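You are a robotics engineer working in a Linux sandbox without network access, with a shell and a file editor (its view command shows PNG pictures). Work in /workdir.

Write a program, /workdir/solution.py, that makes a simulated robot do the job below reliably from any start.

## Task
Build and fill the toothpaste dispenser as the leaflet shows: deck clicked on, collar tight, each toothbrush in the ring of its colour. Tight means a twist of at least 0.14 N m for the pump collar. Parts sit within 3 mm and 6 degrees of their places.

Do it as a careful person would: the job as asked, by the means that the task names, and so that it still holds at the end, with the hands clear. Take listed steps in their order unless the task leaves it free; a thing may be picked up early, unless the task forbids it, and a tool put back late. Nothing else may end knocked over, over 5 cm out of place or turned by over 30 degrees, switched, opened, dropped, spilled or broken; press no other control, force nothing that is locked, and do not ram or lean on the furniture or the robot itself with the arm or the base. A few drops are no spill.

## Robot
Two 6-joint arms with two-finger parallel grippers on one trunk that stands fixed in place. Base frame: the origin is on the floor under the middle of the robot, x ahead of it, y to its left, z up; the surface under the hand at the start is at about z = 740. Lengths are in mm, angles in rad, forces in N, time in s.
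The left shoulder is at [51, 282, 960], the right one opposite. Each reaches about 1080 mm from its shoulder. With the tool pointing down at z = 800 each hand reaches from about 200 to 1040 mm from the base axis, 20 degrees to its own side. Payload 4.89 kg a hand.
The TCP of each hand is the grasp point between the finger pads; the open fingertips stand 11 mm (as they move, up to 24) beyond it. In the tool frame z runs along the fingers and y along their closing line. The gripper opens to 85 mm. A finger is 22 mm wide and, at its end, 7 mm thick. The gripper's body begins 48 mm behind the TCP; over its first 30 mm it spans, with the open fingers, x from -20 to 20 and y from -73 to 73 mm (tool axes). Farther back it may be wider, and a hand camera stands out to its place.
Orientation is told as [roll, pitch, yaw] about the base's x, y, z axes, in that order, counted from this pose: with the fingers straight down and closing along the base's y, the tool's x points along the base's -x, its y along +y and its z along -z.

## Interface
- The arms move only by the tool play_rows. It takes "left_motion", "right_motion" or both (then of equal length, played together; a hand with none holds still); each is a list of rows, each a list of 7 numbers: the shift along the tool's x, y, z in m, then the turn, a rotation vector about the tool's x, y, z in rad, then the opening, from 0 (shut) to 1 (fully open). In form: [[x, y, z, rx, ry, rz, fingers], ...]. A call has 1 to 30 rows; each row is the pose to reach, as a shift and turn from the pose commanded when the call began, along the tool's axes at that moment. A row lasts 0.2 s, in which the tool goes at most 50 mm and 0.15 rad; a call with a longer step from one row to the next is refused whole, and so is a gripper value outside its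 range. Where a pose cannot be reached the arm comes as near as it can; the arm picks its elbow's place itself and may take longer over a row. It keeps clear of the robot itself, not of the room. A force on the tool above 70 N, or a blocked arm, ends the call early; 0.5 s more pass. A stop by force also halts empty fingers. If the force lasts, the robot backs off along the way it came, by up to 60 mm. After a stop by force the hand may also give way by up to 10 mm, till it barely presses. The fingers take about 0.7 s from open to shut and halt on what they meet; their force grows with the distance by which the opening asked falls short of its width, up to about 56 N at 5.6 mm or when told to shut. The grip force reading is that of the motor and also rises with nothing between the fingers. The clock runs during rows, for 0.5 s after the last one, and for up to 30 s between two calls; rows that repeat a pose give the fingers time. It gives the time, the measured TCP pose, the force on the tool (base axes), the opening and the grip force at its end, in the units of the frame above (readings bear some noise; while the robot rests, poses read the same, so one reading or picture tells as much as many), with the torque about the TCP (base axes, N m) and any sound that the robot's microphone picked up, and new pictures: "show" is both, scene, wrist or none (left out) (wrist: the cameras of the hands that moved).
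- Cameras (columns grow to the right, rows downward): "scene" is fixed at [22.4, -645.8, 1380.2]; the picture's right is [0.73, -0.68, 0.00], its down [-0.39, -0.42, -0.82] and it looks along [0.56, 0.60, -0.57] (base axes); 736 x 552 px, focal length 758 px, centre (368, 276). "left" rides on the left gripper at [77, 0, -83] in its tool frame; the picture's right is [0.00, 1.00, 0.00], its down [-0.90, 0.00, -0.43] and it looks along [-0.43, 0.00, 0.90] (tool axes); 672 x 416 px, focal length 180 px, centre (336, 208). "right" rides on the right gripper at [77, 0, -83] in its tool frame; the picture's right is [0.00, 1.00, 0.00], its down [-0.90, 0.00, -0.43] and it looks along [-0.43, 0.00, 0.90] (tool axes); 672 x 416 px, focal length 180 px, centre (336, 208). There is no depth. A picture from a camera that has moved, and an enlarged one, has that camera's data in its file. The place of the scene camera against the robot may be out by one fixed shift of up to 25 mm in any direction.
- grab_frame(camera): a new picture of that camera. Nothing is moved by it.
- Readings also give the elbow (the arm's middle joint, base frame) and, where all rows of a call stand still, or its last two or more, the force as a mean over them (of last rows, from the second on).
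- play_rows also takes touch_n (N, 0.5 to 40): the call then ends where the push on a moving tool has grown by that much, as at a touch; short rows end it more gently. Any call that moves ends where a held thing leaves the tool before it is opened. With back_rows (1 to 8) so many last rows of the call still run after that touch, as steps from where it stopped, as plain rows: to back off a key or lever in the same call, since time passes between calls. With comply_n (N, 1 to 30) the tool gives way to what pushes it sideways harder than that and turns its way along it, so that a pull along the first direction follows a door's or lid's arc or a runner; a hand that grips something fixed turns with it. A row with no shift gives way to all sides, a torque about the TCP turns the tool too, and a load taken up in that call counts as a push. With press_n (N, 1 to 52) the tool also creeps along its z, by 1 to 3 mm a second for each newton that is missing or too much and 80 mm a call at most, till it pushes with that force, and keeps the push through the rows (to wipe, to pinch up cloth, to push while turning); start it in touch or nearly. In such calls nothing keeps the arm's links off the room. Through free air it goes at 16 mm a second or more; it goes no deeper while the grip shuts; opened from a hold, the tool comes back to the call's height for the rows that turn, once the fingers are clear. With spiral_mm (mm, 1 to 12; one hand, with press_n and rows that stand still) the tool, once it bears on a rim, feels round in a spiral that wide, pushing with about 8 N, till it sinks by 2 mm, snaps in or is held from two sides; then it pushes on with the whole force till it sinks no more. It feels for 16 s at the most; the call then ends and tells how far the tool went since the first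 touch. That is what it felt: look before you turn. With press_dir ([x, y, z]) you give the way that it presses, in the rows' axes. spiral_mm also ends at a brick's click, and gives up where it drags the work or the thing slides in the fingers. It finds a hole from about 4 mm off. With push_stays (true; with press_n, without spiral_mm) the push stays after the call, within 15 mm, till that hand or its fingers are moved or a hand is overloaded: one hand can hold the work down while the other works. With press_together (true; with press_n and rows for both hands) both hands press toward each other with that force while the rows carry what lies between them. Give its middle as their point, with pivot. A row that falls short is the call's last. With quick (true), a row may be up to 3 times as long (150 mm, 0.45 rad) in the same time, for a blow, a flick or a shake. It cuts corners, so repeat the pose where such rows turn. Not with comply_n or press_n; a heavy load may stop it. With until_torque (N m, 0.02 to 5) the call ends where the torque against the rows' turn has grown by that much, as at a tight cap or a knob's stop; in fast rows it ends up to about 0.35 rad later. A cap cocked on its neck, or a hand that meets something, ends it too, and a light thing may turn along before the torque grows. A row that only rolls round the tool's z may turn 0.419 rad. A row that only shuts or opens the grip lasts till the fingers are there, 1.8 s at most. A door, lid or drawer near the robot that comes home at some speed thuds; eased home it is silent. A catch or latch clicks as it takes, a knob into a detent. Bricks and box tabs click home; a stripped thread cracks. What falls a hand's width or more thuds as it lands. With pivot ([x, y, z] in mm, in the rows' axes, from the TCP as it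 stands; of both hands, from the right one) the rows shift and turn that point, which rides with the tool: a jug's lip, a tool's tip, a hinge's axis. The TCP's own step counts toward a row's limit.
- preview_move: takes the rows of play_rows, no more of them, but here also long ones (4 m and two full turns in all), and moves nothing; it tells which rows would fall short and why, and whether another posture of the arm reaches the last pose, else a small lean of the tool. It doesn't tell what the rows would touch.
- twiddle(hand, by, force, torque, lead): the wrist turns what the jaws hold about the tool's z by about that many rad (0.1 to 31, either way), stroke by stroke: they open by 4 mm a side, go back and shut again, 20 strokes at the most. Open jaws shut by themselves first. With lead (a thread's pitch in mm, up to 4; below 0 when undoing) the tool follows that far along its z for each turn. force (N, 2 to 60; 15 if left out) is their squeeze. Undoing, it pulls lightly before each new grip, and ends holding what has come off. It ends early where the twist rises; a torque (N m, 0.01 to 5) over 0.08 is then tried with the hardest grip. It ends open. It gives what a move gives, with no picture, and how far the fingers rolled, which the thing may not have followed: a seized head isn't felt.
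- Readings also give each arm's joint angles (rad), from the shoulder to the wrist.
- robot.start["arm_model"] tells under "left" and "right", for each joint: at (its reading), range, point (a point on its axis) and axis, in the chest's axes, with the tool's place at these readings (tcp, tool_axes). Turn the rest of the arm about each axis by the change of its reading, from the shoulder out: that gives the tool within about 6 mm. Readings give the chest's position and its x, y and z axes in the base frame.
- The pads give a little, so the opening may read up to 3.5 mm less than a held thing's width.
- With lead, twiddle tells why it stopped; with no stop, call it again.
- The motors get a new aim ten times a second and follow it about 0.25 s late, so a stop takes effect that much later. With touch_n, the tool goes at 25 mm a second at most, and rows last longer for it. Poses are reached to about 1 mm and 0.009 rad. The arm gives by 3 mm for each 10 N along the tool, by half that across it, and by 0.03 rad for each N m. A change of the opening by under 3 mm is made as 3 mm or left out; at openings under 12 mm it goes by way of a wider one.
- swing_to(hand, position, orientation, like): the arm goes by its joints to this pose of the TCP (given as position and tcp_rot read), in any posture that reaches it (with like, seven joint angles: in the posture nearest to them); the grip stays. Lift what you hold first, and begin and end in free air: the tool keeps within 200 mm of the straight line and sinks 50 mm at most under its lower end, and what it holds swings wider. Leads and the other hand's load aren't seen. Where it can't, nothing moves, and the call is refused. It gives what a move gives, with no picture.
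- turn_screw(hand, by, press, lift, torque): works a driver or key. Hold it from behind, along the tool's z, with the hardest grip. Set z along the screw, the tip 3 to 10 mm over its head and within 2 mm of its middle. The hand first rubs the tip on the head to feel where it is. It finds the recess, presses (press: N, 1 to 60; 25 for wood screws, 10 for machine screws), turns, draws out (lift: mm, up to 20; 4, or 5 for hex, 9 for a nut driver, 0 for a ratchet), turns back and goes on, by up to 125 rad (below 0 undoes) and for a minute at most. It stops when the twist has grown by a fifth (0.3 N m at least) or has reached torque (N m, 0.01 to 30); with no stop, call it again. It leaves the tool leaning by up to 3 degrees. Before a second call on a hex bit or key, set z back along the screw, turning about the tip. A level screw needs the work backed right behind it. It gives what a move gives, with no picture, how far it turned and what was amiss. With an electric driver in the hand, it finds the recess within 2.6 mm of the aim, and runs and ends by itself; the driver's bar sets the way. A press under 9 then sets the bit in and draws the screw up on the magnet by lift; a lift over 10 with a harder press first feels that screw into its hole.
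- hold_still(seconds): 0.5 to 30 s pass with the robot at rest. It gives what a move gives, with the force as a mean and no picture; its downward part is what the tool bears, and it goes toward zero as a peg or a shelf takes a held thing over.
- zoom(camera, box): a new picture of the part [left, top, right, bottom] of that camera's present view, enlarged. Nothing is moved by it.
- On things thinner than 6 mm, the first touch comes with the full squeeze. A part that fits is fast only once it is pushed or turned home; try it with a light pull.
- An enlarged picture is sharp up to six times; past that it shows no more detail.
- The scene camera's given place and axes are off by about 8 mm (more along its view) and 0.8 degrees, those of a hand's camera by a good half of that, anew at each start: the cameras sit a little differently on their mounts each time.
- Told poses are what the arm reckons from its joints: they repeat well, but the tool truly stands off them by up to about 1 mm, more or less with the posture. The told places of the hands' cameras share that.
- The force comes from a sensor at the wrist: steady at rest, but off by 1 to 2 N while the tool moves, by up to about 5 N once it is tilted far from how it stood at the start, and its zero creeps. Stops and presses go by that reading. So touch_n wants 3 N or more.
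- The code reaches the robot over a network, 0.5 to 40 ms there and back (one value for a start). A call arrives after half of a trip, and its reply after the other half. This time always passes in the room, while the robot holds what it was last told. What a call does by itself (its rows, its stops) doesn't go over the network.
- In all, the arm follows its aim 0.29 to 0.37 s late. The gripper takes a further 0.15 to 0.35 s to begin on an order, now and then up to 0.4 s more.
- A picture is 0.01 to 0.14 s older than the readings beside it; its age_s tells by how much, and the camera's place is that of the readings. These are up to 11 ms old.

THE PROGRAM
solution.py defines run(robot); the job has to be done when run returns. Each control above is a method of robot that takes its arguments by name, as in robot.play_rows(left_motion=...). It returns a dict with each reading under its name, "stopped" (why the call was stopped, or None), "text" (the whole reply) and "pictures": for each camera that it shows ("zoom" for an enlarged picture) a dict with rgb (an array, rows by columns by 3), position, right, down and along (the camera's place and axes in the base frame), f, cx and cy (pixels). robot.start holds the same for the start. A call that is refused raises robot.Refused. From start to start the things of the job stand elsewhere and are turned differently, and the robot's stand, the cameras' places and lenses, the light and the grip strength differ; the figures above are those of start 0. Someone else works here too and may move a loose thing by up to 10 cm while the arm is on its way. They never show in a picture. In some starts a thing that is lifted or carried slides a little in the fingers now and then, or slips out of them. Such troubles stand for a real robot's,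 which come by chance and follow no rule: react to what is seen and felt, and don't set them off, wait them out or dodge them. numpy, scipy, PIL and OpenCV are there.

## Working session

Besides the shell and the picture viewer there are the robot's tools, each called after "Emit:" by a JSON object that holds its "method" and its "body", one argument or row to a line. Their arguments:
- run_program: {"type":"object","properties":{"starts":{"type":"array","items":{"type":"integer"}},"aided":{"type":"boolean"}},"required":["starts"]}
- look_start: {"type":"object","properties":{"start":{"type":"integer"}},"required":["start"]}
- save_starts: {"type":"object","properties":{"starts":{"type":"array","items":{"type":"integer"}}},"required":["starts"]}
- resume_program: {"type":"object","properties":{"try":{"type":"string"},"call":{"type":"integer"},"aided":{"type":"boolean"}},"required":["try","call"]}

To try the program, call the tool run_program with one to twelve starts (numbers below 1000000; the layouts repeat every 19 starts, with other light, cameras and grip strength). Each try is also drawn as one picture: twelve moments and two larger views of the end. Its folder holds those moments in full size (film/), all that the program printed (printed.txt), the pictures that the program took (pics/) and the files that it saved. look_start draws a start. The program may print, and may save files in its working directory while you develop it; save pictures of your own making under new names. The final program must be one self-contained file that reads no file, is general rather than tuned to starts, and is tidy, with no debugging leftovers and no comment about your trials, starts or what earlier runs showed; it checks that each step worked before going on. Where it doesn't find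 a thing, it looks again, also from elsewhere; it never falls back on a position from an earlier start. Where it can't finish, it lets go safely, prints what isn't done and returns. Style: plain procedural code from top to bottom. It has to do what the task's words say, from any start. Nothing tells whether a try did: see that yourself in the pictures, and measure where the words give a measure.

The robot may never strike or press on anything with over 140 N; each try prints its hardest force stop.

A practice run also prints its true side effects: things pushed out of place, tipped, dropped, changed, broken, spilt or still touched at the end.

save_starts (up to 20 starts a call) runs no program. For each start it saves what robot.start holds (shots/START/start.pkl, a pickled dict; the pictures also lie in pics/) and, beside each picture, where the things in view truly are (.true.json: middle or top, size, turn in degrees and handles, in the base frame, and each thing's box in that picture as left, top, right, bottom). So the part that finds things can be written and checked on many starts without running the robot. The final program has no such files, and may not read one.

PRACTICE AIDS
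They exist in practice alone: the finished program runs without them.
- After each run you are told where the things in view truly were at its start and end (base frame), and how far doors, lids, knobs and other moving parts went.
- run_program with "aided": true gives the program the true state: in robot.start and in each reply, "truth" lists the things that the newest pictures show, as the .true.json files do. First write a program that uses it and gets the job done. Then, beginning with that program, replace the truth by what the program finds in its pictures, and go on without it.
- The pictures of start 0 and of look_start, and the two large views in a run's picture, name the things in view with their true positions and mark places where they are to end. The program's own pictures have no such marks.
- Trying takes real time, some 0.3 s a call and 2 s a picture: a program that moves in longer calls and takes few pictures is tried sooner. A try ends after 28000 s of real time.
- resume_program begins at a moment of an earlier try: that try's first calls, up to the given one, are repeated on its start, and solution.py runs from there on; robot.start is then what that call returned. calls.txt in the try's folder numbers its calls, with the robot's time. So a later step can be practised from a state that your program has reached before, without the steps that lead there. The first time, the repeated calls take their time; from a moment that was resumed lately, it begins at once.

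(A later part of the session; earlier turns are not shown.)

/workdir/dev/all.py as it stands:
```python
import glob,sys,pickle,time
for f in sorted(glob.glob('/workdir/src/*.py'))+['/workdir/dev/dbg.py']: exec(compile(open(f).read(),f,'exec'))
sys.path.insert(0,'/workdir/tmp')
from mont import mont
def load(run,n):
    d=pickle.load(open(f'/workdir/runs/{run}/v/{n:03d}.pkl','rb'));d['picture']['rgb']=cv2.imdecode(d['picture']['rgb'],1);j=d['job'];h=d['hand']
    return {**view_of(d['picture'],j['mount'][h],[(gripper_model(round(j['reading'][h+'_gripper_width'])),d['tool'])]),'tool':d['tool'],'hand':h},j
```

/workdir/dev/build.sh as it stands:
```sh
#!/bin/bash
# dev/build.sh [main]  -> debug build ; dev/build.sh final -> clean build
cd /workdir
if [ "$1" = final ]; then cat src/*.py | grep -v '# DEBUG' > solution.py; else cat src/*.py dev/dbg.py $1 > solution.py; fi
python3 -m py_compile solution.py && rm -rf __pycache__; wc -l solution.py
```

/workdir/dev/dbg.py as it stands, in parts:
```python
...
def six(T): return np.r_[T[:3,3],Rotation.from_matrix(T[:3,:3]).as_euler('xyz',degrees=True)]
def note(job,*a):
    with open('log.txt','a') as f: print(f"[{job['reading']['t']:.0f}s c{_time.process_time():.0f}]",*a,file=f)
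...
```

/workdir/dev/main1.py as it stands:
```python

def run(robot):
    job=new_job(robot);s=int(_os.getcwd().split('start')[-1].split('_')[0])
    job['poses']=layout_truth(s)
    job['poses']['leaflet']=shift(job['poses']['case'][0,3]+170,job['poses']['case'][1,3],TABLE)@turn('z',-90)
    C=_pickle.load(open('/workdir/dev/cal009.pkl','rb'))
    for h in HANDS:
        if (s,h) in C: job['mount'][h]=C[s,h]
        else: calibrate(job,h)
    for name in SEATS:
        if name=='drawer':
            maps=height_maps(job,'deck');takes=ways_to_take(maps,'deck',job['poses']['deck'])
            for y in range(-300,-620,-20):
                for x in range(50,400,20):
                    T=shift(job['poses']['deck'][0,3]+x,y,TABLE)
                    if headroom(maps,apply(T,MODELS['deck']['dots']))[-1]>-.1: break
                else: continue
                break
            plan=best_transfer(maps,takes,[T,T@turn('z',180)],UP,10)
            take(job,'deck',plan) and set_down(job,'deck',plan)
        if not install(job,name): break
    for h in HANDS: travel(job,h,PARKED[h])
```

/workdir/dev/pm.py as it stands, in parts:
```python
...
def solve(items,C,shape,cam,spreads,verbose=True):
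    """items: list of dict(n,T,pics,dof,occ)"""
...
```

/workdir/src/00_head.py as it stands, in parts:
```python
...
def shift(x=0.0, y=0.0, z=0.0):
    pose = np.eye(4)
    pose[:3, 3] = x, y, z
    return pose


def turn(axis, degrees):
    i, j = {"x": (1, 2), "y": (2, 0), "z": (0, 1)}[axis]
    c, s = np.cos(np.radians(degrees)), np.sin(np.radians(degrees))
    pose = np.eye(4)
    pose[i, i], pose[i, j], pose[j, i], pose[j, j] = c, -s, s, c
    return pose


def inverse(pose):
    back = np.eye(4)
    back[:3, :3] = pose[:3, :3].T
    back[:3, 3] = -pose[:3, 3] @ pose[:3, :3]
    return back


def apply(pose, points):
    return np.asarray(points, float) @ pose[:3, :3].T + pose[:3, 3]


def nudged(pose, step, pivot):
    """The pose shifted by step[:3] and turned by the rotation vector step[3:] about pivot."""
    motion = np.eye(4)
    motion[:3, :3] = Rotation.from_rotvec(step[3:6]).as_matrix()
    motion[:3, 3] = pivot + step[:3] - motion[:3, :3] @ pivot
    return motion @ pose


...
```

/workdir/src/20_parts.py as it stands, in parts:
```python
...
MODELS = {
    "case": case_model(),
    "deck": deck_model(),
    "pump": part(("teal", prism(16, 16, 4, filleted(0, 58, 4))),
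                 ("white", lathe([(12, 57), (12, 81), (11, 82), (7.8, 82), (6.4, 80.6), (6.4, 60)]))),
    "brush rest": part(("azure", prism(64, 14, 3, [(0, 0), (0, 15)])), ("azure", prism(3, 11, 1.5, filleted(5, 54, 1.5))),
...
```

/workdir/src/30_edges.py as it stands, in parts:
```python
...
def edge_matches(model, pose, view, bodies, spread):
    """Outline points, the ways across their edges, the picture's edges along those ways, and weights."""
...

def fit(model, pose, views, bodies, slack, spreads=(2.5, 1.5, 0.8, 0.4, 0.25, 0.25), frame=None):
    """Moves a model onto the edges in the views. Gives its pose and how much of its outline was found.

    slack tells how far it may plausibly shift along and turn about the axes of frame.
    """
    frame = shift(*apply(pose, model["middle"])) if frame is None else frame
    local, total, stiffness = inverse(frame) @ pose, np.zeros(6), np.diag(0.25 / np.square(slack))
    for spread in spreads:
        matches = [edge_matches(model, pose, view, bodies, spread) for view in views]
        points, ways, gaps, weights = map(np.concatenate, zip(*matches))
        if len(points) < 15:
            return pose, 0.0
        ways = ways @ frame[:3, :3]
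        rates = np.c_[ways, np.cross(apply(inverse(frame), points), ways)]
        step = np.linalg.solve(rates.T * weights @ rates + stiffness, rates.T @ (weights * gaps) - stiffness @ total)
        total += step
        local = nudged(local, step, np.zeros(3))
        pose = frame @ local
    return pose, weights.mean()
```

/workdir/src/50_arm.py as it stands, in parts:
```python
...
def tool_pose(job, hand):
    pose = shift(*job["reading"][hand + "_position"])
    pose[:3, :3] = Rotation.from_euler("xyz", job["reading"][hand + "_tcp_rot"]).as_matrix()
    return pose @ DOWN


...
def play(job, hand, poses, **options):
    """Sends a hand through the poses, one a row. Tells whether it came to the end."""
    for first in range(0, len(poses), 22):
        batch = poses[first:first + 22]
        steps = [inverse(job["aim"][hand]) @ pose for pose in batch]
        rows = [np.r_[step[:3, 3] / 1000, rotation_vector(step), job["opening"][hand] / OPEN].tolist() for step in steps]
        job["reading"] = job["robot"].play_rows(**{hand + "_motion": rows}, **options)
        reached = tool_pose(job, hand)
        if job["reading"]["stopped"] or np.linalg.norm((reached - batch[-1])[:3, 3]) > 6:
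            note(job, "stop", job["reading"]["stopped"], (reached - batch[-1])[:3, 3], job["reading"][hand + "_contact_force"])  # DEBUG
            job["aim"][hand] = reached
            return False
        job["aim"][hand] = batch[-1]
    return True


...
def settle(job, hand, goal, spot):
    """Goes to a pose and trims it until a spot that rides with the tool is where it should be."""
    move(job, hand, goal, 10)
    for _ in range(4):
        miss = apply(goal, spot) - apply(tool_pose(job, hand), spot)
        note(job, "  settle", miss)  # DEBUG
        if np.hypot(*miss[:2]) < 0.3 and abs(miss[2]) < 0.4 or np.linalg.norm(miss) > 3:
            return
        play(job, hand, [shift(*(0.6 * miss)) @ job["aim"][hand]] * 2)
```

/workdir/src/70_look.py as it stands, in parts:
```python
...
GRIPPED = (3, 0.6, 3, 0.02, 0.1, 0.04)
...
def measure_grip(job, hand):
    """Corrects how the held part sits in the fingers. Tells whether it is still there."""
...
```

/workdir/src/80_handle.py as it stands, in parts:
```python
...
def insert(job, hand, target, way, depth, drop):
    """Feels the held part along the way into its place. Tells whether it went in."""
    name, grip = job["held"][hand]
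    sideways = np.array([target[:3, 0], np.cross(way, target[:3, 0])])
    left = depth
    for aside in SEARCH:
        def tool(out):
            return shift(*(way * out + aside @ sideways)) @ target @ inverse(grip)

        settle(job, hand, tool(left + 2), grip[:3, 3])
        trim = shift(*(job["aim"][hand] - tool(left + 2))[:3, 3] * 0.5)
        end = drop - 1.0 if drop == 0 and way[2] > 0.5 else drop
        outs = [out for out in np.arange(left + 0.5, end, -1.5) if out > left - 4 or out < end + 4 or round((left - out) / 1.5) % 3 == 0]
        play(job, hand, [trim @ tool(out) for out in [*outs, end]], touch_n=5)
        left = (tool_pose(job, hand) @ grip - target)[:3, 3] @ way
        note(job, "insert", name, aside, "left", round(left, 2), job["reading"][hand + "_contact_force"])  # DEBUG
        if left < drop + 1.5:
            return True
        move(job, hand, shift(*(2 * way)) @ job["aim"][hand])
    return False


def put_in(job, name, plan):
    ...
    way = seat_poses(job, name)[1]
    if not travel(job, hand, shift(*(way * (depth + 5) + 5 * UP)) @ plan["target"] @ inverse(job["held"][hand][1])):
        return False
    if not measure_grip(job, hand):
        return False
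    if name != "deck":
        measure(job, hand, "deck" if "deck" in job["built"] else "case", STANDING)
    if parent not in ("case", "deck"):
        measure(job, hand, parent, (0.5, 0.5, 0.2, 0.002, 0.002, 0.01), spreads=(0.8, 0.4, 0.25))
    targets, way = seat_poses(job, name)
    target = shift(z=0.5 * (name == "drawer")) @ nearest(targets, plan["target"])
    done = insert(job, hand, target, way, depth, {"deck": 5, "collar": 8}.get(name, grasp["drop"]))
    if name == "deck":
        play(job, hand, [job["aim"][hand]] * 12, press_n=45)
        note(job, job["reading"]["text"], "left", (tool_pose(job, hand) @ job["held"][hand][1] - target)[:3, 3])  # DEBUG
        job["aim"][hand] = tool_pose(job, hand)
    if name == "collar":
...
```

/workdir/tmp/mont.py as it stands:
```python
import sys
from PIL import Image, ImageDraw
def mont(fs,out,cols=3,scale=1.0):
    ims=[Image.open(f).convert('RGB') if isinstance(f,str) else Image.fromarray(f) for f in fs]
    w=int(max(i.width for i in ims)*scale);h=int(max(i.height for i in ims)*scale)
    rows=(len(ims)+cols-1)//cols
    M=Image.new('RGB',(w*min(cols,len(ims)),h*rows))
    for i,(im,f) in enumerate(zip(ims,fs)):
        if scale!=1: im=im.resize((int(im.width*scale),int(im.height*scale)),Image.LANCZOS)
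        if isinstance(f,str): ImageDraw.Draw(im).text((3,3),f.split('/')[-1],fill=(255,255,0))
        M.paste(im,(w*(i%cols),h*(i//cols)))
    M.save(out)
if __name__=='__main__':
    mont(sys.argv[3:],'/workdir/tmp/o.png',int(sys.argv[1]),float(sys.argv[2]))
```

View /workdir/tmp/o.png

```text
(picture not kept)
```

```bash
cd /workdir && cat > tmp/s1.py <<'E'
exec(open('/workdir/dev/all.py').read())
v,j=load('010_start1',4);name,grip=j['held']['left'];F=v['tool']@shift(z=15);R=[]
t=time.time()
for dz in (0,4,8,12):
  for dx in(-4,0,4):
    for a in(-8,0,8):
        T,q=fit(MODELS[name],F@shift(dx,0,dz)@turn('y',a)@inverse(F)@j['poses'][name],[v],[],GRIPPED,frame=F)
        R.append((q,six(inverse(F)@T@inverse(j['poses'][name])@F)))
R.sort(key=lambda r:-r[0]);print(time.time()-t)
for r in R[:14]: print(round(r[0],2),r[1])
E
python3 tmp/s1.py; sed -n 1,30p runs/010_start3/calls.txt | cut -c1-150
```

```text
0.3236658573150635
0.58 [-0.17 -0.36  3.03 -0.28  0.22 -0.25]
0.57 [-0.23 -0.36  3.08 -0.26  0.26 -0.24]
0.56 [-0.23 -0.35  3.08 -0.27  0.24 -0.31]
0.51 [ 0.05 -0.36  2.81 -0.38  0.11 -0.5 ]
0.39 [-0.32 -0.43  5.03 -0.14 -0.82  0.09]
0.35 [ 0.07 -0.37  1.83 -0.32  0.59 -0.29]
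0.35 [ 0.07 -0.41  6.03 -0.06 -2.04 -0.13]
0.35 [-0.19 -0.45  6.44 -0.11 -1.84  0.06]
0.34 [ 0.24 -0.34  2.4  -0.36 -0.22 -1.15]
0.33 [ 0.46 -0.4   4.84 -0.05 -1.88 -0.37]
0.32 [-0.54 -0.42  7.04 -0.15 -1.71 -0.09]
0.31 [ 0.28 -0.4   7.38 -0.09 -3.08 -0.35]
0.3 [ 2.27 -0.23  2.93 -0.13 -3.14 -0.25]
0.29 [ 1.01 -0.37  6.31  0.02 -3.49 -0.3 ]
1 0.1 s grab_frame
2 0.1 s grab_frame
3 4.8 s play_rows
4 8.3 s play_rows
5 8.4 s zoom
6 10.1 s play_rows
7 11.1 s play_rows
8 13.5 s play_rows
9 13.6 s zoom
10 16.0 s play_rows
11 17.8 s play_rows
12 17.9 s zoom
13 23.1 s play_rows
14 24.3 s play_rows
15 24.3 s zoom
16 24.4 s zoom
17 25.5 s play_rows
18 26.5 s play_rows
19 27.5 s play_rows
20 28.6 s play_rows
21 29.6 s play_rows
22 31.4 s play_rows
23 32.4 s play_rows
24 33.4 s play_rows
25 34.5 s play_rows
26 36.1 s play_rows
27 37.1 s play_rows
28 38.1 s play_rows
29 39.1 s play_rows
30 40.7 s play_rows
```

```bash
cd /workdir && python3 - <<'E'
s=open('src/30_edges.py').read()
i=s.index('def fit(')
s=s[:i]+'''def refine(model, pose, views, bodies, slack, frame, change, spreads):
    """Draws a model onto the nearest edges. Gives the share of its outline found, its change and its pose."""
    local, origin, stiffness = inverse(frame) @ pose, np.zeros(3), np.diag(0.25 / np.square(slack))
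    for spread in spreads:
        pose = frame @ nudged(local, change, origin)
        matches = [edge_matches(model, pose, view, bodies, spread) for view in views]
        points, ways, gaps, weights = map(np.concatenate, zip(*matches))
        if len(points) < 15:
            return 0.0, change, pose
        ways = ways @ frame[:3, :3]
        rates = np.c_[ways, np.cross(apply(inverse(frame), points) - change[:3], ways)]
        change = change + np.linalg.solve(rates.T * weights @ rates + stiffness,
                                          rates.T @ (weights * gaps) - stiffness @ change)
    return weights.sum() / (len(weights) + 10), change, frame @ nudged(local, change, origin)


def fit(model, pose, views, bodies, slack, frame=None, tries=16):
    """The pose near the given one in which a model best fits the views, and the share of its outline found.

    slack tells how far it may plausibly have shifted along and turned about the axes of frame.
    """
    frame = shift(*apply(pose, model["middle"])) if frame is None else frame
    spreads = [spread for spread in (2.5, 1.5, 0.8, 0.4, 0.25) if spread <= max(slack)]
    random = np.random.default_rng(0)
    best = refine(model, pose, views, bodies, slack, frame, np.zeros(6), spreads[-3:])
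    for k in range(tries):
        draw = random.normal(size=6) * slack
        start = draw * 2 * k / tries if k < tries / 2 else best[1] + 0.3 * draw
        trial = refine(model, pose, views, bodies, slack, frame, start, spreads)
        if trial[0] > best[0] + 0.01:
            best = trial
    found, _, pose = refine(model, pose, views, bodies, slack, frame, best[1], (0.4, 0.25, 0.25))
    return pose, found

'''
open('src/30_edges.py','w').write(s)
s=open('src/80_handle.py').read()
s=s.replace('''        if left < drop + 1.5:
            return True
''','''        if drop + 1.5 < left < depth - 2:
            play(job, hand, [job["aim"][hand]] * 15, press_n=40, press_dir=(-way @ job["aim"][hand][:3, :3]).tolist())
            job["aim"][hand] = tool_pose(job, hand)
            measure_grip(job, hand)
            grip = job["held"][hand][1]
            left = (tool_pose(job, hand) @ grip - target)[:3, 3] @ way
            note(job, "pressed", job["reading"]["text"], "left", left)  # DEBUG
        if left < drop + 1.5:
            return True
''')
open('src/80_handle.py','w').write(s)
s=open('src/70_look.py').read()
open('src/70_look.py','w').write(s)
s=open('src/80_handle.py').read().replace(", (0.5, 0.5, 0.2, 0.002, 0.002, 0.01), spreads=(0.8, 0.4, 0.25))",", (0.8, 0.8, 0.2, 0.002, 0.002, 0.01))")
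open('src/80_handle.py','w').write(s)
s=open('src/50_arm.py').read().replace('''        note(job, "  settle", miss)  # DEBUG
''','').replace('job["reading"]["stopped"], (reached','str(job["reading"]["stopped"]).split("; the commanded")[0].replace("the force on the tool changed by as much as was asked", "touch"), (reached')
open('src/50_arm.py','w').write(s)
E
sed -i 's/if not install(job,name): break/install(job,name)/' dev/main1.py; dev/build.sh dev/main1.py
```

```text
1062 solution.py
```

Emit:
{"method": "run_program", "body": {
  "starts": [3],
  "aided": true
}}

```text
start 3: the program ran to its end; ended at 522 s after 287 calls; force stops 0; side effects: none; picture: runs/011_start3/film.png
truly, at the start (base frame, mm): dispenser case middle [638.0, -153.0, 771.0], turned -103.0 degrees; brush rest middle [605.0, 45.0, 767.0], turned 21.0 degrees; paste pump middle [793.0, 148.0, 781.0], turned -79.0 degrees; push paddle middle [486.0, 281.0, 772.0], turned -112.0 degrees; floss drawer middle [448.0, 94.0, 755.0], turned -105.0 degrees; mint toothpaste middle [753.0, 236.0, 753.0], turned -126.0 degrees; red toothbrush middle [626.0, -488.0, 837.0], turned -88.0 degrees; yellow toothbrush middle [623.0, -398.0, 837.0], turned -88.0 degrees; green toothbrush middle [628.0, -533.0, 837.0], turned -88.0 degrees; blue toothbrush middle [625.0, -443.0, 837.0], turned -88.0 degrees; small beaker middle [424.0, -533.0, 779.0], turned 4.0 degrees; small beaker middle [528.0, -466.0, 779.0], turned 159.0 degrees; soap holder middle [426.0, -402.0, 748.0], turned 148.0 degrees; amber soap middle [490.0, -320.0, 752.0], turned -29.0 degrees; top deck middle [449.0, -107.0, 756.0], turned -88.0 degrees; pump collar middle [583.0, 116.0, 748.0], turned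 -90.0 degrees
truly, at the end (base frame, mm): dispenser case middle [637.0, -153.0, 771.0], turned -103.0 degrees; brush rest middle [686.0, -117.0, 771.0], turned 77.0 degrees; paste pump middle [633.0, -74.0, 785.0], turned 167.0 degrees; push paddle middle [486.0, 281.0, 772.0], turned -112.0 degrees; floss drawer middle [448.0, 94.0, 755.0], turned -105.0 degrees; mint toothpaste middle [762.0, -48.0, 753.0], turned 19.0 degrees; red toothbrush middle [485.0, -6.0, 833.0], turned -88.0 degrees; yellow toothbrush middle [73.0, -154.0, 52.0], turned 113.0 degrees; green toothbrush middle [487.0, -75.0, 833.0], turned -88.0 degrees; blue toothbrush middle [544.0, -84.0, 774.0], turned -55.0 degrees; small beaker middle [478.0, -191.0, 779.0], turned 46.0 degrees; small beaker middle [411.0, -300.0, 764.0], turned 176.0 degrees; soap holder middle [424.0, -109.0, 748.0], turned 81.0 degrees; amber soap middle [426.0, -107.0, 756.0], turned -99.0 degrees; top deck middle [624.0, -206.0, 813.0], turned -104.0 degrees; pump collar middle [634.0, -74.0, 820.0], turned -56.0 degrees
```

```bash
cd /workdir && d=$(ls -d runs/*start3 | tail -1); echo $d; grep -vE '^(left|right)_(tcp|joint|elbow|position|moment)|^right_|^chest|^t:' $d/log.txt | cut -c1-330
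```

```text
runs/011_start3
[0s c1] === install pump ('left', np.float64(0.46397796019763266), 54, array([  -0.  ,   -0.  ,   63.68, -180.  ,    0.  ,  -90.  ]))
[8s c1]   fit#1 pump 0.53 d [-0.13 -0.48  0.92] [0.03 0.14 0.31]
[14s c1]   fit#2 pump 0.45 d [-0.07 -0.23  0.46] [ 0.08 -0.09  0.07]
[16s c1] gripped pump 32.1 44.8 [0.5, 0.2, 0.3]
[18s c2]   fit#3 pump 0.52 d [ 0.05 -1.01 -0.01] [ 0.42 -0.03 -0.08]
[25s c2]   fit#4 pump 0.45 d [-0.82 -0.86  0.02] [-0.17 -0.08  0.4 ]
[25s c3]   fit#5 case 0.45 d [-0.93 -0.21  0.59] [-0.06  0.02 -0.05]
[33s c3] stop stopped in row 6 (left hand): touch [ 0.57 -0.49 15.59] [0.3, 0.1, -0.1]
[33s c3] insert pump (0, 0) left 14.48 [0.3, 0.1, -0.1]
[36s c3] stop None [ -0.2   0.1 -13.4] [-9.6, 7.4, 40.2]
[36s c3]   fit#6 pump 0.49 d [0.05 0.59 0.11] [ 0.4   0.22 -0.04]
[36s c3] pressed t: 36.2
left_contact_force: [-9.6, 7.4, 40.2]
left_mean force: [-7.03, 5.13, 31.35]
left_gripper_width: 32.1
left_gripper_force: 44.9
left joints allow a turn about the tool's z of: [1.745, -4.189]
[40s c3] stop None [  0.    0.  -19.1] [0.5, 0.5, 0.1]
[42s c3]   fit#7 pump 0.47 d [ 0.67 -0.3   0.92] [ 0.4   0.31 -0.69]
[42s c3] placed pump True (np.float64(1.1721296427478565), np.float64(0.8564194034520091))
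[42s c3] === install brush rest ('left', np.float64(1.31246834294915), 28, array([ -0. ,  -0. ,  56.6, 180. ,   0. ,  90. ]))
[46s c4]   fit#8 brush rest 0.53 d [-0.59  0.08  0.57] [ 0.   -0.04  0.47]
[53s c4]   fit#9 brush rest 0.52 d [-0.08  0.07  0.14] [-0.42 -0.16 -0.05]
[55s c4] gripped brush rest 5.9 54.9 [0.1, 0.4, 0.3]
[57s c5]   fit#10 brush rest 0.5 d [ 0.28  0.33 -0.18] [ 0.08 -0.31 -0.19]
[62s c5]   fit#11 brush rest 0.42 d [-0.12  0.35 -0.04] [ 0.15 -0.24  0.09]
[62s c6]   fit#12 case 0.53 d [ 0.09 -0.    0.17] [ 0.16 -0.09  0.01]
[66s c6] insert brush rest (0, 0) left -0.39 [1.5, -0.4, 2.7]
[71s c6]   fit#13 brush rest 0.5 d [ 0.45  0.36 -0.4 ] [ 0.07  0.56 -0.35]
[71s c6] placed brush rest True (np.float64(0.702045998111229), np.float64(0.6652740526818234))
[71s c6] === install paddle None
[86s c7]   fit#14 deck 0.64 d [ 0.94  0.21 -0.47] [-0.08 -0.04  0.24]
[92s c8]   fit#15 deck 0.12 d [-2.64 -1.23  5.82] [ 2.03  1.29 -1.01]
[94s c8] gripped deck 5.9 55.5 [-0.4, 0.6, 0.9]
[96s c9]   fit#16 deck 0.15 d [ 0.78 -1.07  1.49] [ 1.7   0.4  -0.98]
[96s c9] === install drawer None
[96s c9] === install deck ('right', np.float64(0.2332235518599614), 28, array([ -3. ,  13. ,  44.1, 180. ,   0. ,   0. ]))
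[101s c10]   fit#17 case 0.05 d [1.41 0.91 0.26] [ 0.01 -0.03 -0.13]
[106s c10]   fit#18 deck 0.03 d [-1.8   1.67 -0.02] [ 0.   -0.   -2.24]
[106s c12] === install collar ('left', np.float64(1.2264969718663463), 60, array([  -0.  ,   -0.  ,   26.03, -180.  ,    0.  , -120.  ]))
[119s c12]   fit#19 collar 0.45 d [ 0.   -0.02  0.55] [-0.05 -0.09  0.82]
[125s c12]   fit#20 collar 0.49 d [ 0.25 -0.34 -0.33] [-0.45 -0.66 -0.45]
[128s c13] gripped collar 37.5 44.5 [-0.2, 0.2, 0.3]
[129s c13]   fit#21 collar 0.45 d [ 0.59  0.9  -0.01] [-0.2  -0.03 -0.09]
[134s c13]   fit#22 collar 0.39 d [-0.52  0.15  0.13] [0.4  0.1  0.02]
[134s c14]   fit#23 case 0.34 d [ 0.28  0.04 -0.22] [-0.14 -0.03 -0.02]
[134s c14]   fit#24 pump 0.4 d [-0.19  0.34 -0.01] [-0.01 -0.    0.13]
[140s c14] insert collar (0, 0) left 7.86 [0.2, 0.2, 0.4]
[141s c14] stop stopped in row 3 (left hand): touch [0.05 0.1  7.85] [0.1, 0.1, 0.8]
[141s c14] left [-0.02 -0.1   6.76]
[185s c14] t: 185.4
left_contact_force: [0.0, -0.1, -0.1]
left_mean force: [-0.17, 0.2, -0.03]
left_gripper_width: 55.1
left_gripper_force: 0.1
fingers rolled: 12.008
strokes: 5 left [0.37 0.59 1.95]
[190s c14]   fit#25 collar 0.44 d [-0.52  0.33  2.29] [ 0.51 -0.33 -0.57]
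[190s c14] placed collar True (np.float64(2.374767839251434), np.float64(0.6055619174888859))
[190s c14] === install soap holder ('right', np.float64(0.17299317633799077), 84, array([ -0.  ,  -0.  ,  24.65, 180.  ,   0.  ,  90.  ]))
[203s c15]   fit#26 soap holder 0.64 d [ 1.22  0.28 -0.71] [-0.07  0.05  0.18]
[208s c16]   fit#27 soap holder 0.61 d [-0.03  0.12  0.19] [-0.04  0.06 -0.03]
[210s c16] gripped soap holder 62.1 44.5 [0.2, 1.0, -0.1]
[212s c16]   fit#28 soap holder 0.56 d [ 0.38 -0.17 -0.06] [ 0.04 -0.05  0.05]
[217s c17]   fit#29 soap holder 0.61 d [0.28 0.67 0.19] [ 0.01 -0.01  0.03]
[217s c17]   fit#30 case 0.01 d [-4.47 -0.17 -0.05] [-0.01 -0.   11.13]
[223s c17] insert soap holder (0, 0) left 2.24 [0.3, 0.3, -0.3]
[227s c17]   fit#31 soap holder 0.02 d [-4.48 -0.73 -0.73] [-0.29  2.38  1.23]
[227s c17] placed soap holder True (np.float64(0.0), np.float64(0.0))
[227s c18] === install soap ('right', np.float64(0.15371416280434413), 74, array([  -0.  ,   -0.  ,   30.85, -180.  ,    0.  ,  -90.  ]))
[232s c18]   fit#32 soap 0.75 d [ 1.47 -0.15 -0.02] [0.   0.   0.04]
[237s c18]   fit#33 soap 0.67 d [-0.18  0.3   0.04] [ 0.14 -0.01 -0.01]
[240s c18] gripped soap 52.1 45.0 [-0.3, 1.1, -0.4]
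[241s c18]   fit#34 soap 0.55 d [ 1.26 -0.29 -0.2 ] [ 0.05 -0.12  0.42]
[246s c19]   fit#35 soap 0.6 d [0.27 0.62 0.01] [-0.03  0.22 -0.03]
[246s c19]   fit#36 case 0.39 d [ 0.21 -0.24 -0.04] [-0.02 -0.01 -0.37]
[246s c20]   fit#37 soap holder 0.02 d [-0.13 -0.04 -0.  ] [ 0. -0. -0.]
[254s c20] insert soap (0, 0) left 4.55 [-0.2, 0.5, -0.9]
[259s c20]   fit#38 soap 0.03 d [-2.67  1.81 -1.52] [ 0.35 -0.22 -0.75]
[259s c20] placed soap True (np.float64(0.0), np.float64(0.0))
[259s c20] === install first beaker ('right', np.float64(0.028621818909174583), 76, array([  0.  ,  -0.  ,  82.45, 180.  ,  -0.  , 150.  ]))
[264s c20]   fit#39 first beaker 0.56 d [ 0.92 -0.17 -0.25] [-0.    0.04 -1.04]
[270s c21]   fit#40 first beaker 0.52 d [-0.04  0.08 -0.08] [ 0.01  0.08 -1.91]
[272s c21] gripped first beaker 53.2 16.3 [0.1, -0.1, 0.0]
[274s c21]   fit#41 first beaker 0.47 d [0.89 0.87 0.28] [-0.03  0.04  0.02]
[278s c22]   fit#42 first beaker 0.47 d [-0.   -0.58  0.02] [-0.03  0.1   0.21]
[278s c22]   fit#43 case 0.35 d [ 1.17  0.54 -0.16] [0.01 0.06 0.66]
[286s c22] insert first beaker (0, 0) left -1.01 [0.0, 0.4, -0.2]
[291s c22]   fit#44 first beaker 0.04 d [0.05 0.1  0.02] [ 0.18 -0.08 -0.19]
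[291s c22] placed first beaker True (np.float64(0.0), np.float64(0.0))
[291s c23] === install second beaker ('right', np.float64(0.007211164447988428), 76, array([ -0.  ,   0.  ,  82.45, 180.  ,   0.  ,   0.  ]))
[295s c23]   fit#45 second beaker 0.56 d [ 1.11 -0.61 -0.32] [-0.02  0.04  4.31]
[301s c23]   fit#46 second beaker 0.54 d [0.28 0.13 0.29] [ 0.04  0.16 -0.34]
[303s c23] gripped second beaker 52.9 16.0 [-0.3, 0.6, 0.0]
[305s c24]   fit#47 second beaker 0.46 d [0.14 0.81 0.04] [-0.57  0.07  0.24]
[310s c24]   fit#48 second beaker 0.5 d [-0.04 -0.35  0.2 ] [-0.02  0.06  0.29]
[310s c25]   fit#49 case 0.28 d [1.38 1.11 0.03] [0.01 0.01 0.86]
[314s c25] insert second beaker (0, 0) left -0.88 [0.1, 0.4, -0.8]
[319s c25]   fit#50 second beaker 0.04 d [ 0.98 -0.01  4.07] [-1.44 -0.33  0.3 ]
[319s c25] placed second beaker True (np.float64(0.0), np.float64(0.0))
[319s c25] === install tube ('left', np.float64(5.468554267444388), 57.4, array([  0.  ,  11.55,  61.55, 180.  ,  45.  ,  90.  ]))
[331s c25]   fit#51 tube 0.5 d [-0.12  0.2   1.24] [1.21 2.1  0.74]
[336s c26]   fit#52 tube 0.39 d [-0.1   0.35  0.99] [-0.21  0.05 -0.18]
[338s c26] gripped tube 34.0 6.3 [-1.3, -1.3, 2.6]
[340s c26]   fit#53 tube 0.35 d [-0.2  -0.09 -1.49] [0.99 2.45 0.95]
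[348s c26]   fit#54 tube 0.33 d [ 1.86 -0.51  0.36] [-0.05  1.28  0.16]
[348s c27]   fit#55 case 0.27 d [-2.55 -1.47 -0.08] [ 0.3   0.14 -0.75]
[348s c27]   fit#56 pump 0.34 d [-0.68  0.23 -0.09] [-0.01 -0.01  0.02]
[353s c27] stop stopped in row 6 (left hand): touch [-0.19  0.64 22.28] [-1.1, 0.1, 0.0]
[353s c27] insert tube (0, 0) left 21.38 [-1.1, 0.1, 0.0]
[357s c27] stop stopped in row 6 (left hand): touch [ 0.37 -0.7  19.95] [-0.8, -0.2, -0.7]
[357s c27] insert tube (0, 0) left 18.85 [-0.8, -0.2, -0.7]
[358s c27] stop stopped in row 2 (left hand): the held thing left the tool [-0.4 -0.1 -0.9] [-1.3, 1.0, -0.8]
[358s c27]   fit#57 tube 0.12 d [-0.23 -0.02 -1.88] [ 0.46  1.01 -0.12]
[358s c27] pressed t: 357.9
left_contact_force: [-1.3, 1.0, -0.8]
left_mean force: [-0.91, -0.17, -0.25]
left_gripper_width: 32.7
left_gripper_force: 2.1
left joints allow a turn about the tool's z of: [3.316, -2.793]
stopped in row 2 (left hand): the held thing left the tool; the commanded pose is now the measured one left 17.99865556870816
[364s c27] insert tube (0.5, 0) left -1.3 [-1.3, 0.2, -0.4]
[369s c27]   fit#58 tube 0.14 d [ 1.72  0.99 -0.35] [-0.84  1.35  0.16]
[369s c27] placed tube True (np.float64(0.0), np.float64(0.0))
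[369s c27] === install red brush ('right', np.float64(0.38975740728746966), 34, array([  -0.  ,   -0.  ,  184.65, -180.  ,    0.  ,  -90.  ]))
[382s c28]   fit#59 red brush 0.52 d [ 1.01 -0.59  1.47] [-0.02 -0.19  0.  ]
[388s c28]   fit#60 red brush 0.44 d [ 0.2  -0.24 -1.42] [-0.04  0.32  0.33]
[390s c28] gripped red brush 11.9 40.0 [0.1, 0.2, -0.2]
[392s c28]   fit#61 red brush 0.43 d [0.05 0.99 0.35] [-0.04 -0.31 -0.68]
[400s c29]   fit#62 red brush 0.45 d [0.03 0.25 0.17] [ 0.13 -0.07  0.29]
[400s c29]   fit#63 case 0.32 d [ 1.57  0.16 -0.22] [-0.23 -0.2  -0.18]
[406s c29] insert red brush (0, 0) left 0.83 [-0.1, 0.1, -0.7]
[411s c30]   fit#64 red brush 0.49 d [ 1.53  2.9  -2.64] [0.16 0.42 0.5 ]
[411s c30] placed red brush True (np.float64(4.207989064322947), np.float64(0.6726577124866697))
[411s c30] === install yellow brush ('right', np.float64(1.5689096659671815), 34, array([  -0.  ,   -0.  ,  184.65, -180.  ,    0.  ,  -90.  ]))
[416s c30]   fit#65 yellow brush 0.52 d [ 0.79 -0.51  1.15] [-0.04 -0.08  0.01]
[421s c30]   fit#66 yellow brush 0.46 d [ 0.07 -0.01 -1.18] [-0.02  0.32  0.27]
[423s c30] gripped yellow brush 11.9 39.1 [-0.2, 0.5, -0.2]
[425s c31]   fit#67 yellow brush 0.46 d [0.45 0.9  0.76] [-0.14 -0.44 -0.59]
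[430s c31]   fit#68 yellow brush 0.45 d [-0.71 -0.02  0.3 ] [ 0.   -0.03  0.37]
[430s c31]   fit#69 case 0.32 d [ 0.32  0.07 -0.59] [-0.14 -0.02 -0.07]
[441s c32] insert yellow brush (0, 0) left -0.5 [-0.1, 0.2, -0.3]
[445s c32]   fit#70 yellow brush 0.01 d [0.11 0.12 0.08] [-0.11  0.12 -0.06]
[445s c32] placed yellow brush True (np.float64(0.0), np.float64(0.0))
[445s c32] === install green brush ('right', np.float64(1.2859935808818899), 34, array([  -0.  ,   -0.  ,  184.65, -180.  ,    0.  ,  -90.  ]))
[451s c32]   fit#71 green brush 0.49 d [ 0.53 -0.33  1.06] [-0.01 -0.19  0.01]
[456s c32]   fit#72 green brush 0.45 d [ 0.43 -0.18 -1.55] [-0.02  0.52  0.14]
[458s c32] gripped green brush 11.9 39.2 [0.0, 0.5, -0.8]
[460s c33]   fit#73 green brush 0.44 d [0.06 0.86 0.47] [-0.13 -0.41 -0.7 ]
[469s c33]   fit#74 green brush 0.42 d [ 0.51  0.37 -0.45] [ 0.2  -0.1   0.43]
[469s c34]   fit#75 case 0.31 d [-0.02  0.01 -0.13] [ 0.01 -0.12  0.06]
[475s c34] insert green brush (0, 0) left 0.01 [-0.1, -0.1, -0.7]
[480s c34]   fit#76 green brush 0.44 d [ 1.64  1.84 -3.43] [0.28 0.13 0.22]
[480s c34] placed green brush True (np.float64(4.227600680612331), np.float64(0.38241328517176293))
[480s c34] === install blue brush ('right', np.float64(1.2649760320997412), 34, array([  -0.  ,   -0.  ,  184.65, -180.  ,    0.  ,  -90.  ]))
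[485s c34]   fit#77 blue brush 0.51 d [ 0.25 -0.27  1.29] [-0.03 -0.11  0.06]
[491s c35]   fit#78 blue brush 0.45 d [ 0.43 -0.28 -1.66] [-0.05  0.35  0.2 ]
[493s c35] gripped blue brush 11.9 39.7 [-0.1, -0.9, -0.6]
[495s c35]   fit#79 blue brush 0.49 d [-0.05  0.83  0.38] [-0.2  -0.38 -0.66]
[500s c35]   fit#80 blue brush 0.42 d [-0.28  0.31  0.38] [ 0.05 -0.12  0.19]
[500s c36]   fit#81 case 0.29 d [-0.06 -0.07 -0.07] [-0.03 -0.13  0.05]
[508s c36] insert blue brush (0, 0) left -0.81 [0.1, 0.0, -0.8]
[514s c36]   fit#82 blue brush 0.07 d [ 3.88 -0.11  0.85] [-3.32 -1.18  1.83]
[514s c36] placed blue brush True (np.float64(0.0), np.float64(0.0))
```

```bash
cd /workdir && cat > tmp/v.sh <<'E'
#!/bin/bash
# tmp/v.sh RUN COLS SCALE n...
d=$1;c=$2;s=$3;shift 3;python3 /workdir/tmp/mont.py $c $s $(for n in "$@"; do printf "/workdir/runs/$d/v/%03d.jpg " $n; done)
E
chmod +x tmp/v.sh; tmp/v.sh 011_start3 3 0.9 14 15 12 25 52 54 57 60 62
```

```text
(no output)
```

View /workdir/tmp/o.png

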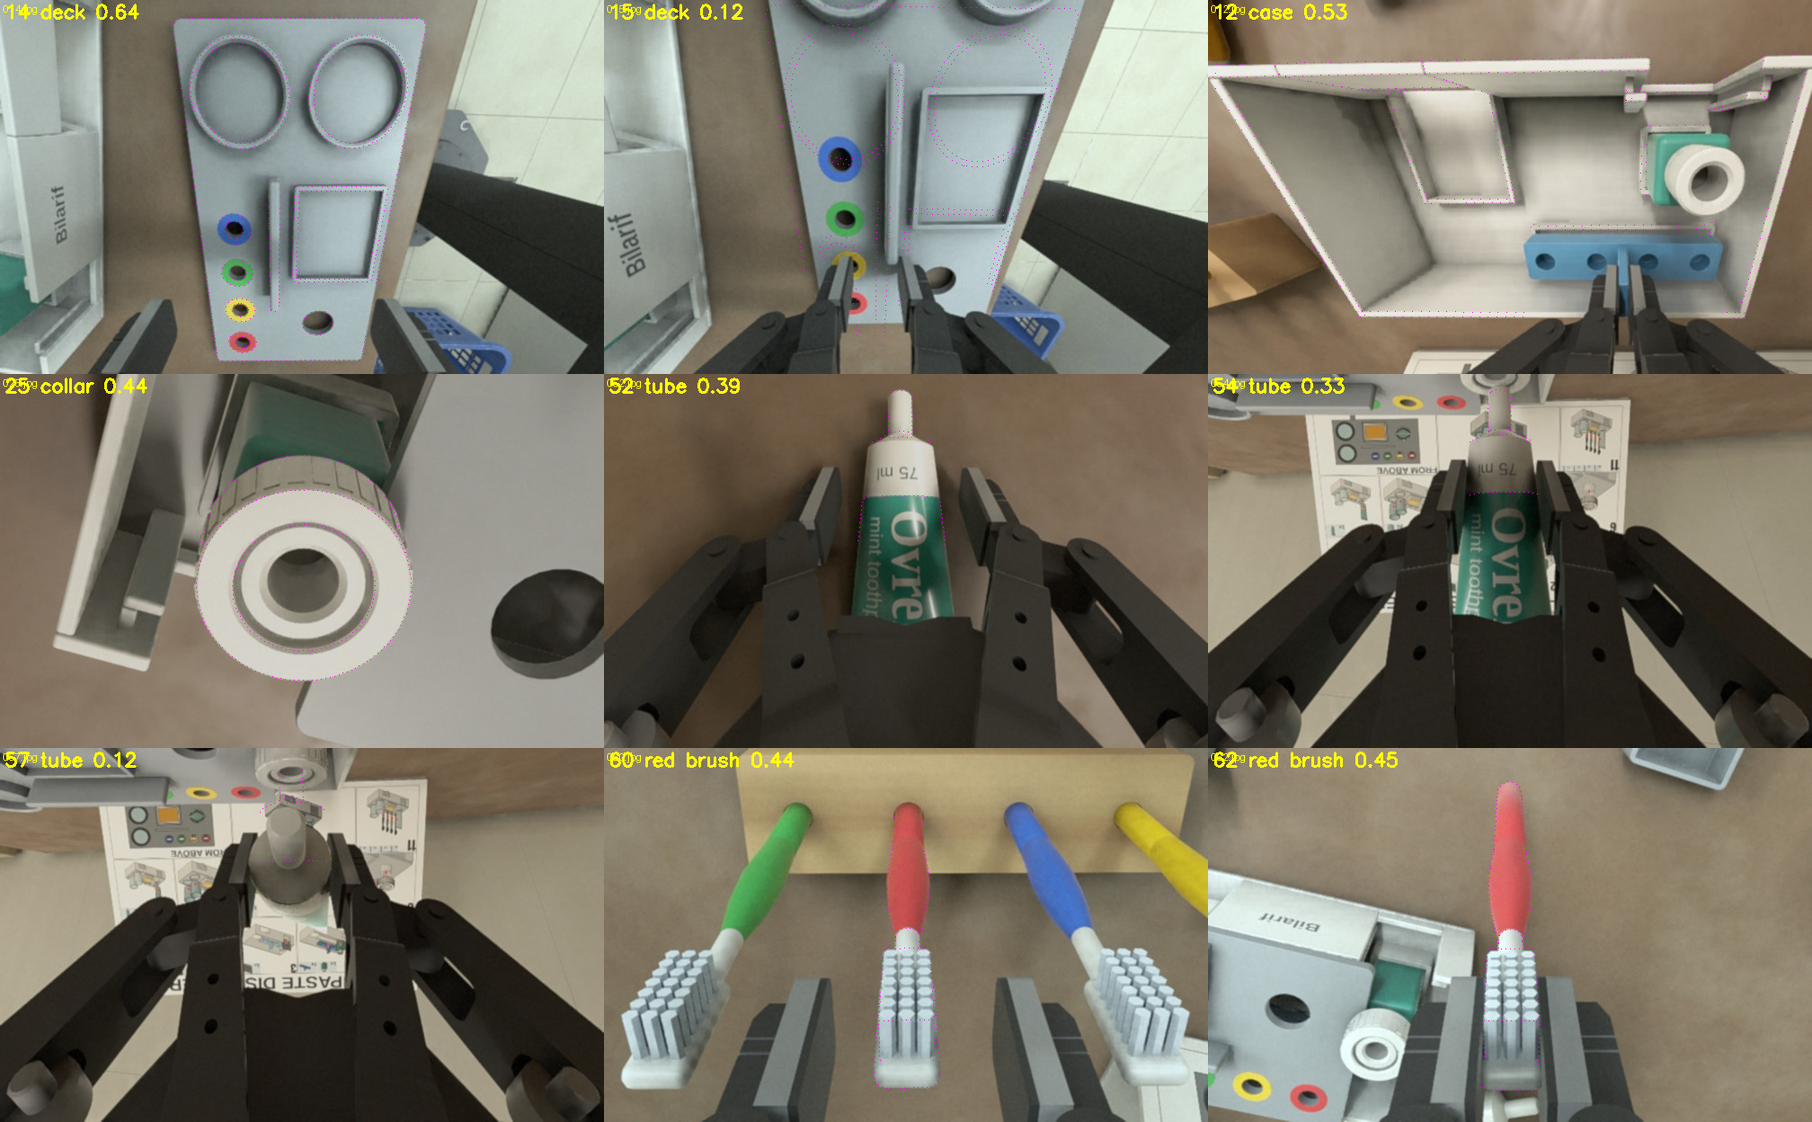

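```bash
cd /workdir && sed -n 20,29p runs/011_start3/calls.txt | tr '\n' ';'; cat > dev/main2.py <<'E'

def run(robot):
    def go(rows,**k):
        r=robot.play_rows(left_motion=rows,**k);print(r['t'],r['left_position'],r['left_contact_force'],r['left_gripper_width'],r['stopped'],[k for k in r if 'left' not in k and 'right' not in k and k not in('t','stopped','text','pictures','truth')],r.get('sound'))
    print(robot.start['left_position'])
    g=24/85
    go([[0,0,0,0,0,0,g]]*10,press_n=15)
    go([[0,0,0,0,0,0,g]]*2)
    go([[0,0,0,0,0,0,g]]*10,press_n=28)
    go([[0,0,0,0,0,0,g]]*15,press_n=45,comply_n=3)
    go([[0,0,0,0,0,0,g]]*2)
    go([[0,0,0,0,0,0,g]]*2)
    go([[0,0,0,0,0,0,39/85]]*3)
    go([[0,0,-.0075*k,0,0,0,39/85] for k in (1,2,3,4,4)])
    go([[0,0,0,0,0,0,39/85]]*3)
E
dev/build.sh dev/main2.py
```

```text
20 29.8 s play_rows;21 30.8 s play_rows;22 32.6 s play_rows;23 36.2 s play_rows;24 36.2 s zoom;25 38.8 s play_rows;26 40.4 s play_rows;27 42.4 s play_rows;28 42.4 s zoom;29 46.5 s play_rows;1055 solution.py
```

Emit:
{"method": "resume_program", "body": {
  "try": "011_start3",
  "call": 22
}}

```text
start 3: the program ran to its end; ended at 50 s after 9 calls; force stops 0; side effects: none; picture: runs/012_start3/film.png
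truly, at the start (base frame, mm): dispenser case middle [638.0, -153.0, 771.0], turned -103.0 degrees; brush rest middle [605.0, 45.0, 767.0], turned 21.0 degrees; paste pump middle [793.0, 148.0, 781.0], turned -79.0 degrees; push paddle middle [486.0, 281.0, 772.0], turned -112.0 degrees; floss drawer middle [448.0, 94.0, 755.0], turned -105.0 degrees; mint toothpaste middle [753.0, 236.0, 753.0], turned -126.0 degrees; red toothbrush middle [626.0, -488.0, 837.0], turned -88.0 degrees; yellow toothbrush middle [623.0, -398.0, 837.0], turned -88.0 degrees; green toothbrush middle [628.0, -533.0, 837.0], turned -88.0 degrees; blue toothbrush middle [625.0, -443.0, 837.0], turned -88.0 degrees; small beaker middle [424.0, -533.0, 779.0], turned 4.0 degrees; small beaker middle [528.0, -466.0, 779.0], turned 159.0 degrees; soap holder middle [426.0, -402.0, 748.0], turned 148.0 degrees; amber soap middle [490.0, -320.0, 752.0], turned -29.0 degrees; top deck middle [449.0, -107.0, 756.0], turned -88.0 degrees; pump collar middle [583.0, 116.0, 748.0], turned -90.0 degrees
truly, at the end (base frame, mm): dispenser case middle [638.0, -153.0, 771.0], turned -103.0 degrees; brush rest middle [605.0, 45.0, 767.0], turned 21.0 degrees; paste pump middle [634.0, -74.0, 785.0], turned 167.0 degrees; push paddle middle [486.0, 281.0, 772.0], turned -112.0 degrees; floss drawer middle [448.0, 94.0, 755.0], turned -105.0 degrees; mint toothpaste middle [753.0, 236.0, 753.0], turned -126.0 degrees; red toothbrush middle [626.0, -488.0, 837.0], turned -88.0 degrees; yellow toothbrush middle [623.0, -398.0, 837.0], turned -88.0 degrees; green toothbrush middle [628.0, -533.0, 837.0], turned -88.0 degrees; blue toothbrush middle [625.0, -443.0, 837.0], turned -88.0 degrees; small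 beaker middle [424.0, -533.0, 779.0], turned 4.0 degrees; small beaker middle [528.0, -466.0, 779.0], turned 159.0 degrees; soap holder middle [426.0, -402.0, 748.0], turned 148.0 degrees; amber soap middle [490.0, -320.0, 752.0], turned -29.0 degrees; top deck middle [449.0, -107.0, 756.0], turned -88.0 degrees; pump collar middle [583.0, 116.0, 748.0], turned -90.0 degrees
[634.8, -74.3, 822.3]
35.2 [634.9, -74.4, 822.3] [-3.0, 1.8, 14.3] 32.1 None ['chest position', 'chest axes'] None
36.2 [634.9, -74.5, 822.3] [-2.3, 2.0, 14.1] 32.1 None ['chest position', 'chest axes'] None
38.9 [634.6, -74.4, 821.6] [-5.3, 2.4, 28.3] 32.1 None ['chest position', 'chest axes'] None
42.5 [634.2, -73.7, 806.5] [-1.7, 0.5, 42.2] 32.1 None ['chest position', 'chest axes'] None
43.5 [634.2, -73.7, 806.5] [-1.7, 0.4, 42.0] 32.1 None ['chest position', 'chest axes'] None
44.5 [634.2, -73.7, 806.4] [-1.8, 0.4, 42.0] 32.1 None ['chest position', 'chest axes'] None
47.0 [634.3, -73.6, 806.5] [-0.3, 0.3, 0.1] 38.9 None ['chest position', 'chest axes'] None
48.6 [631.3, -72.1, 814.4] [-0.4, 0.4, 0.0] 38.9 None ['chest position', 'chest axes'] None
49.9 [631.3, -72.1, 814.3] [0.0, 0.4, -0.2] 38.9 None ['chest position', 'chest axes'] None
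```

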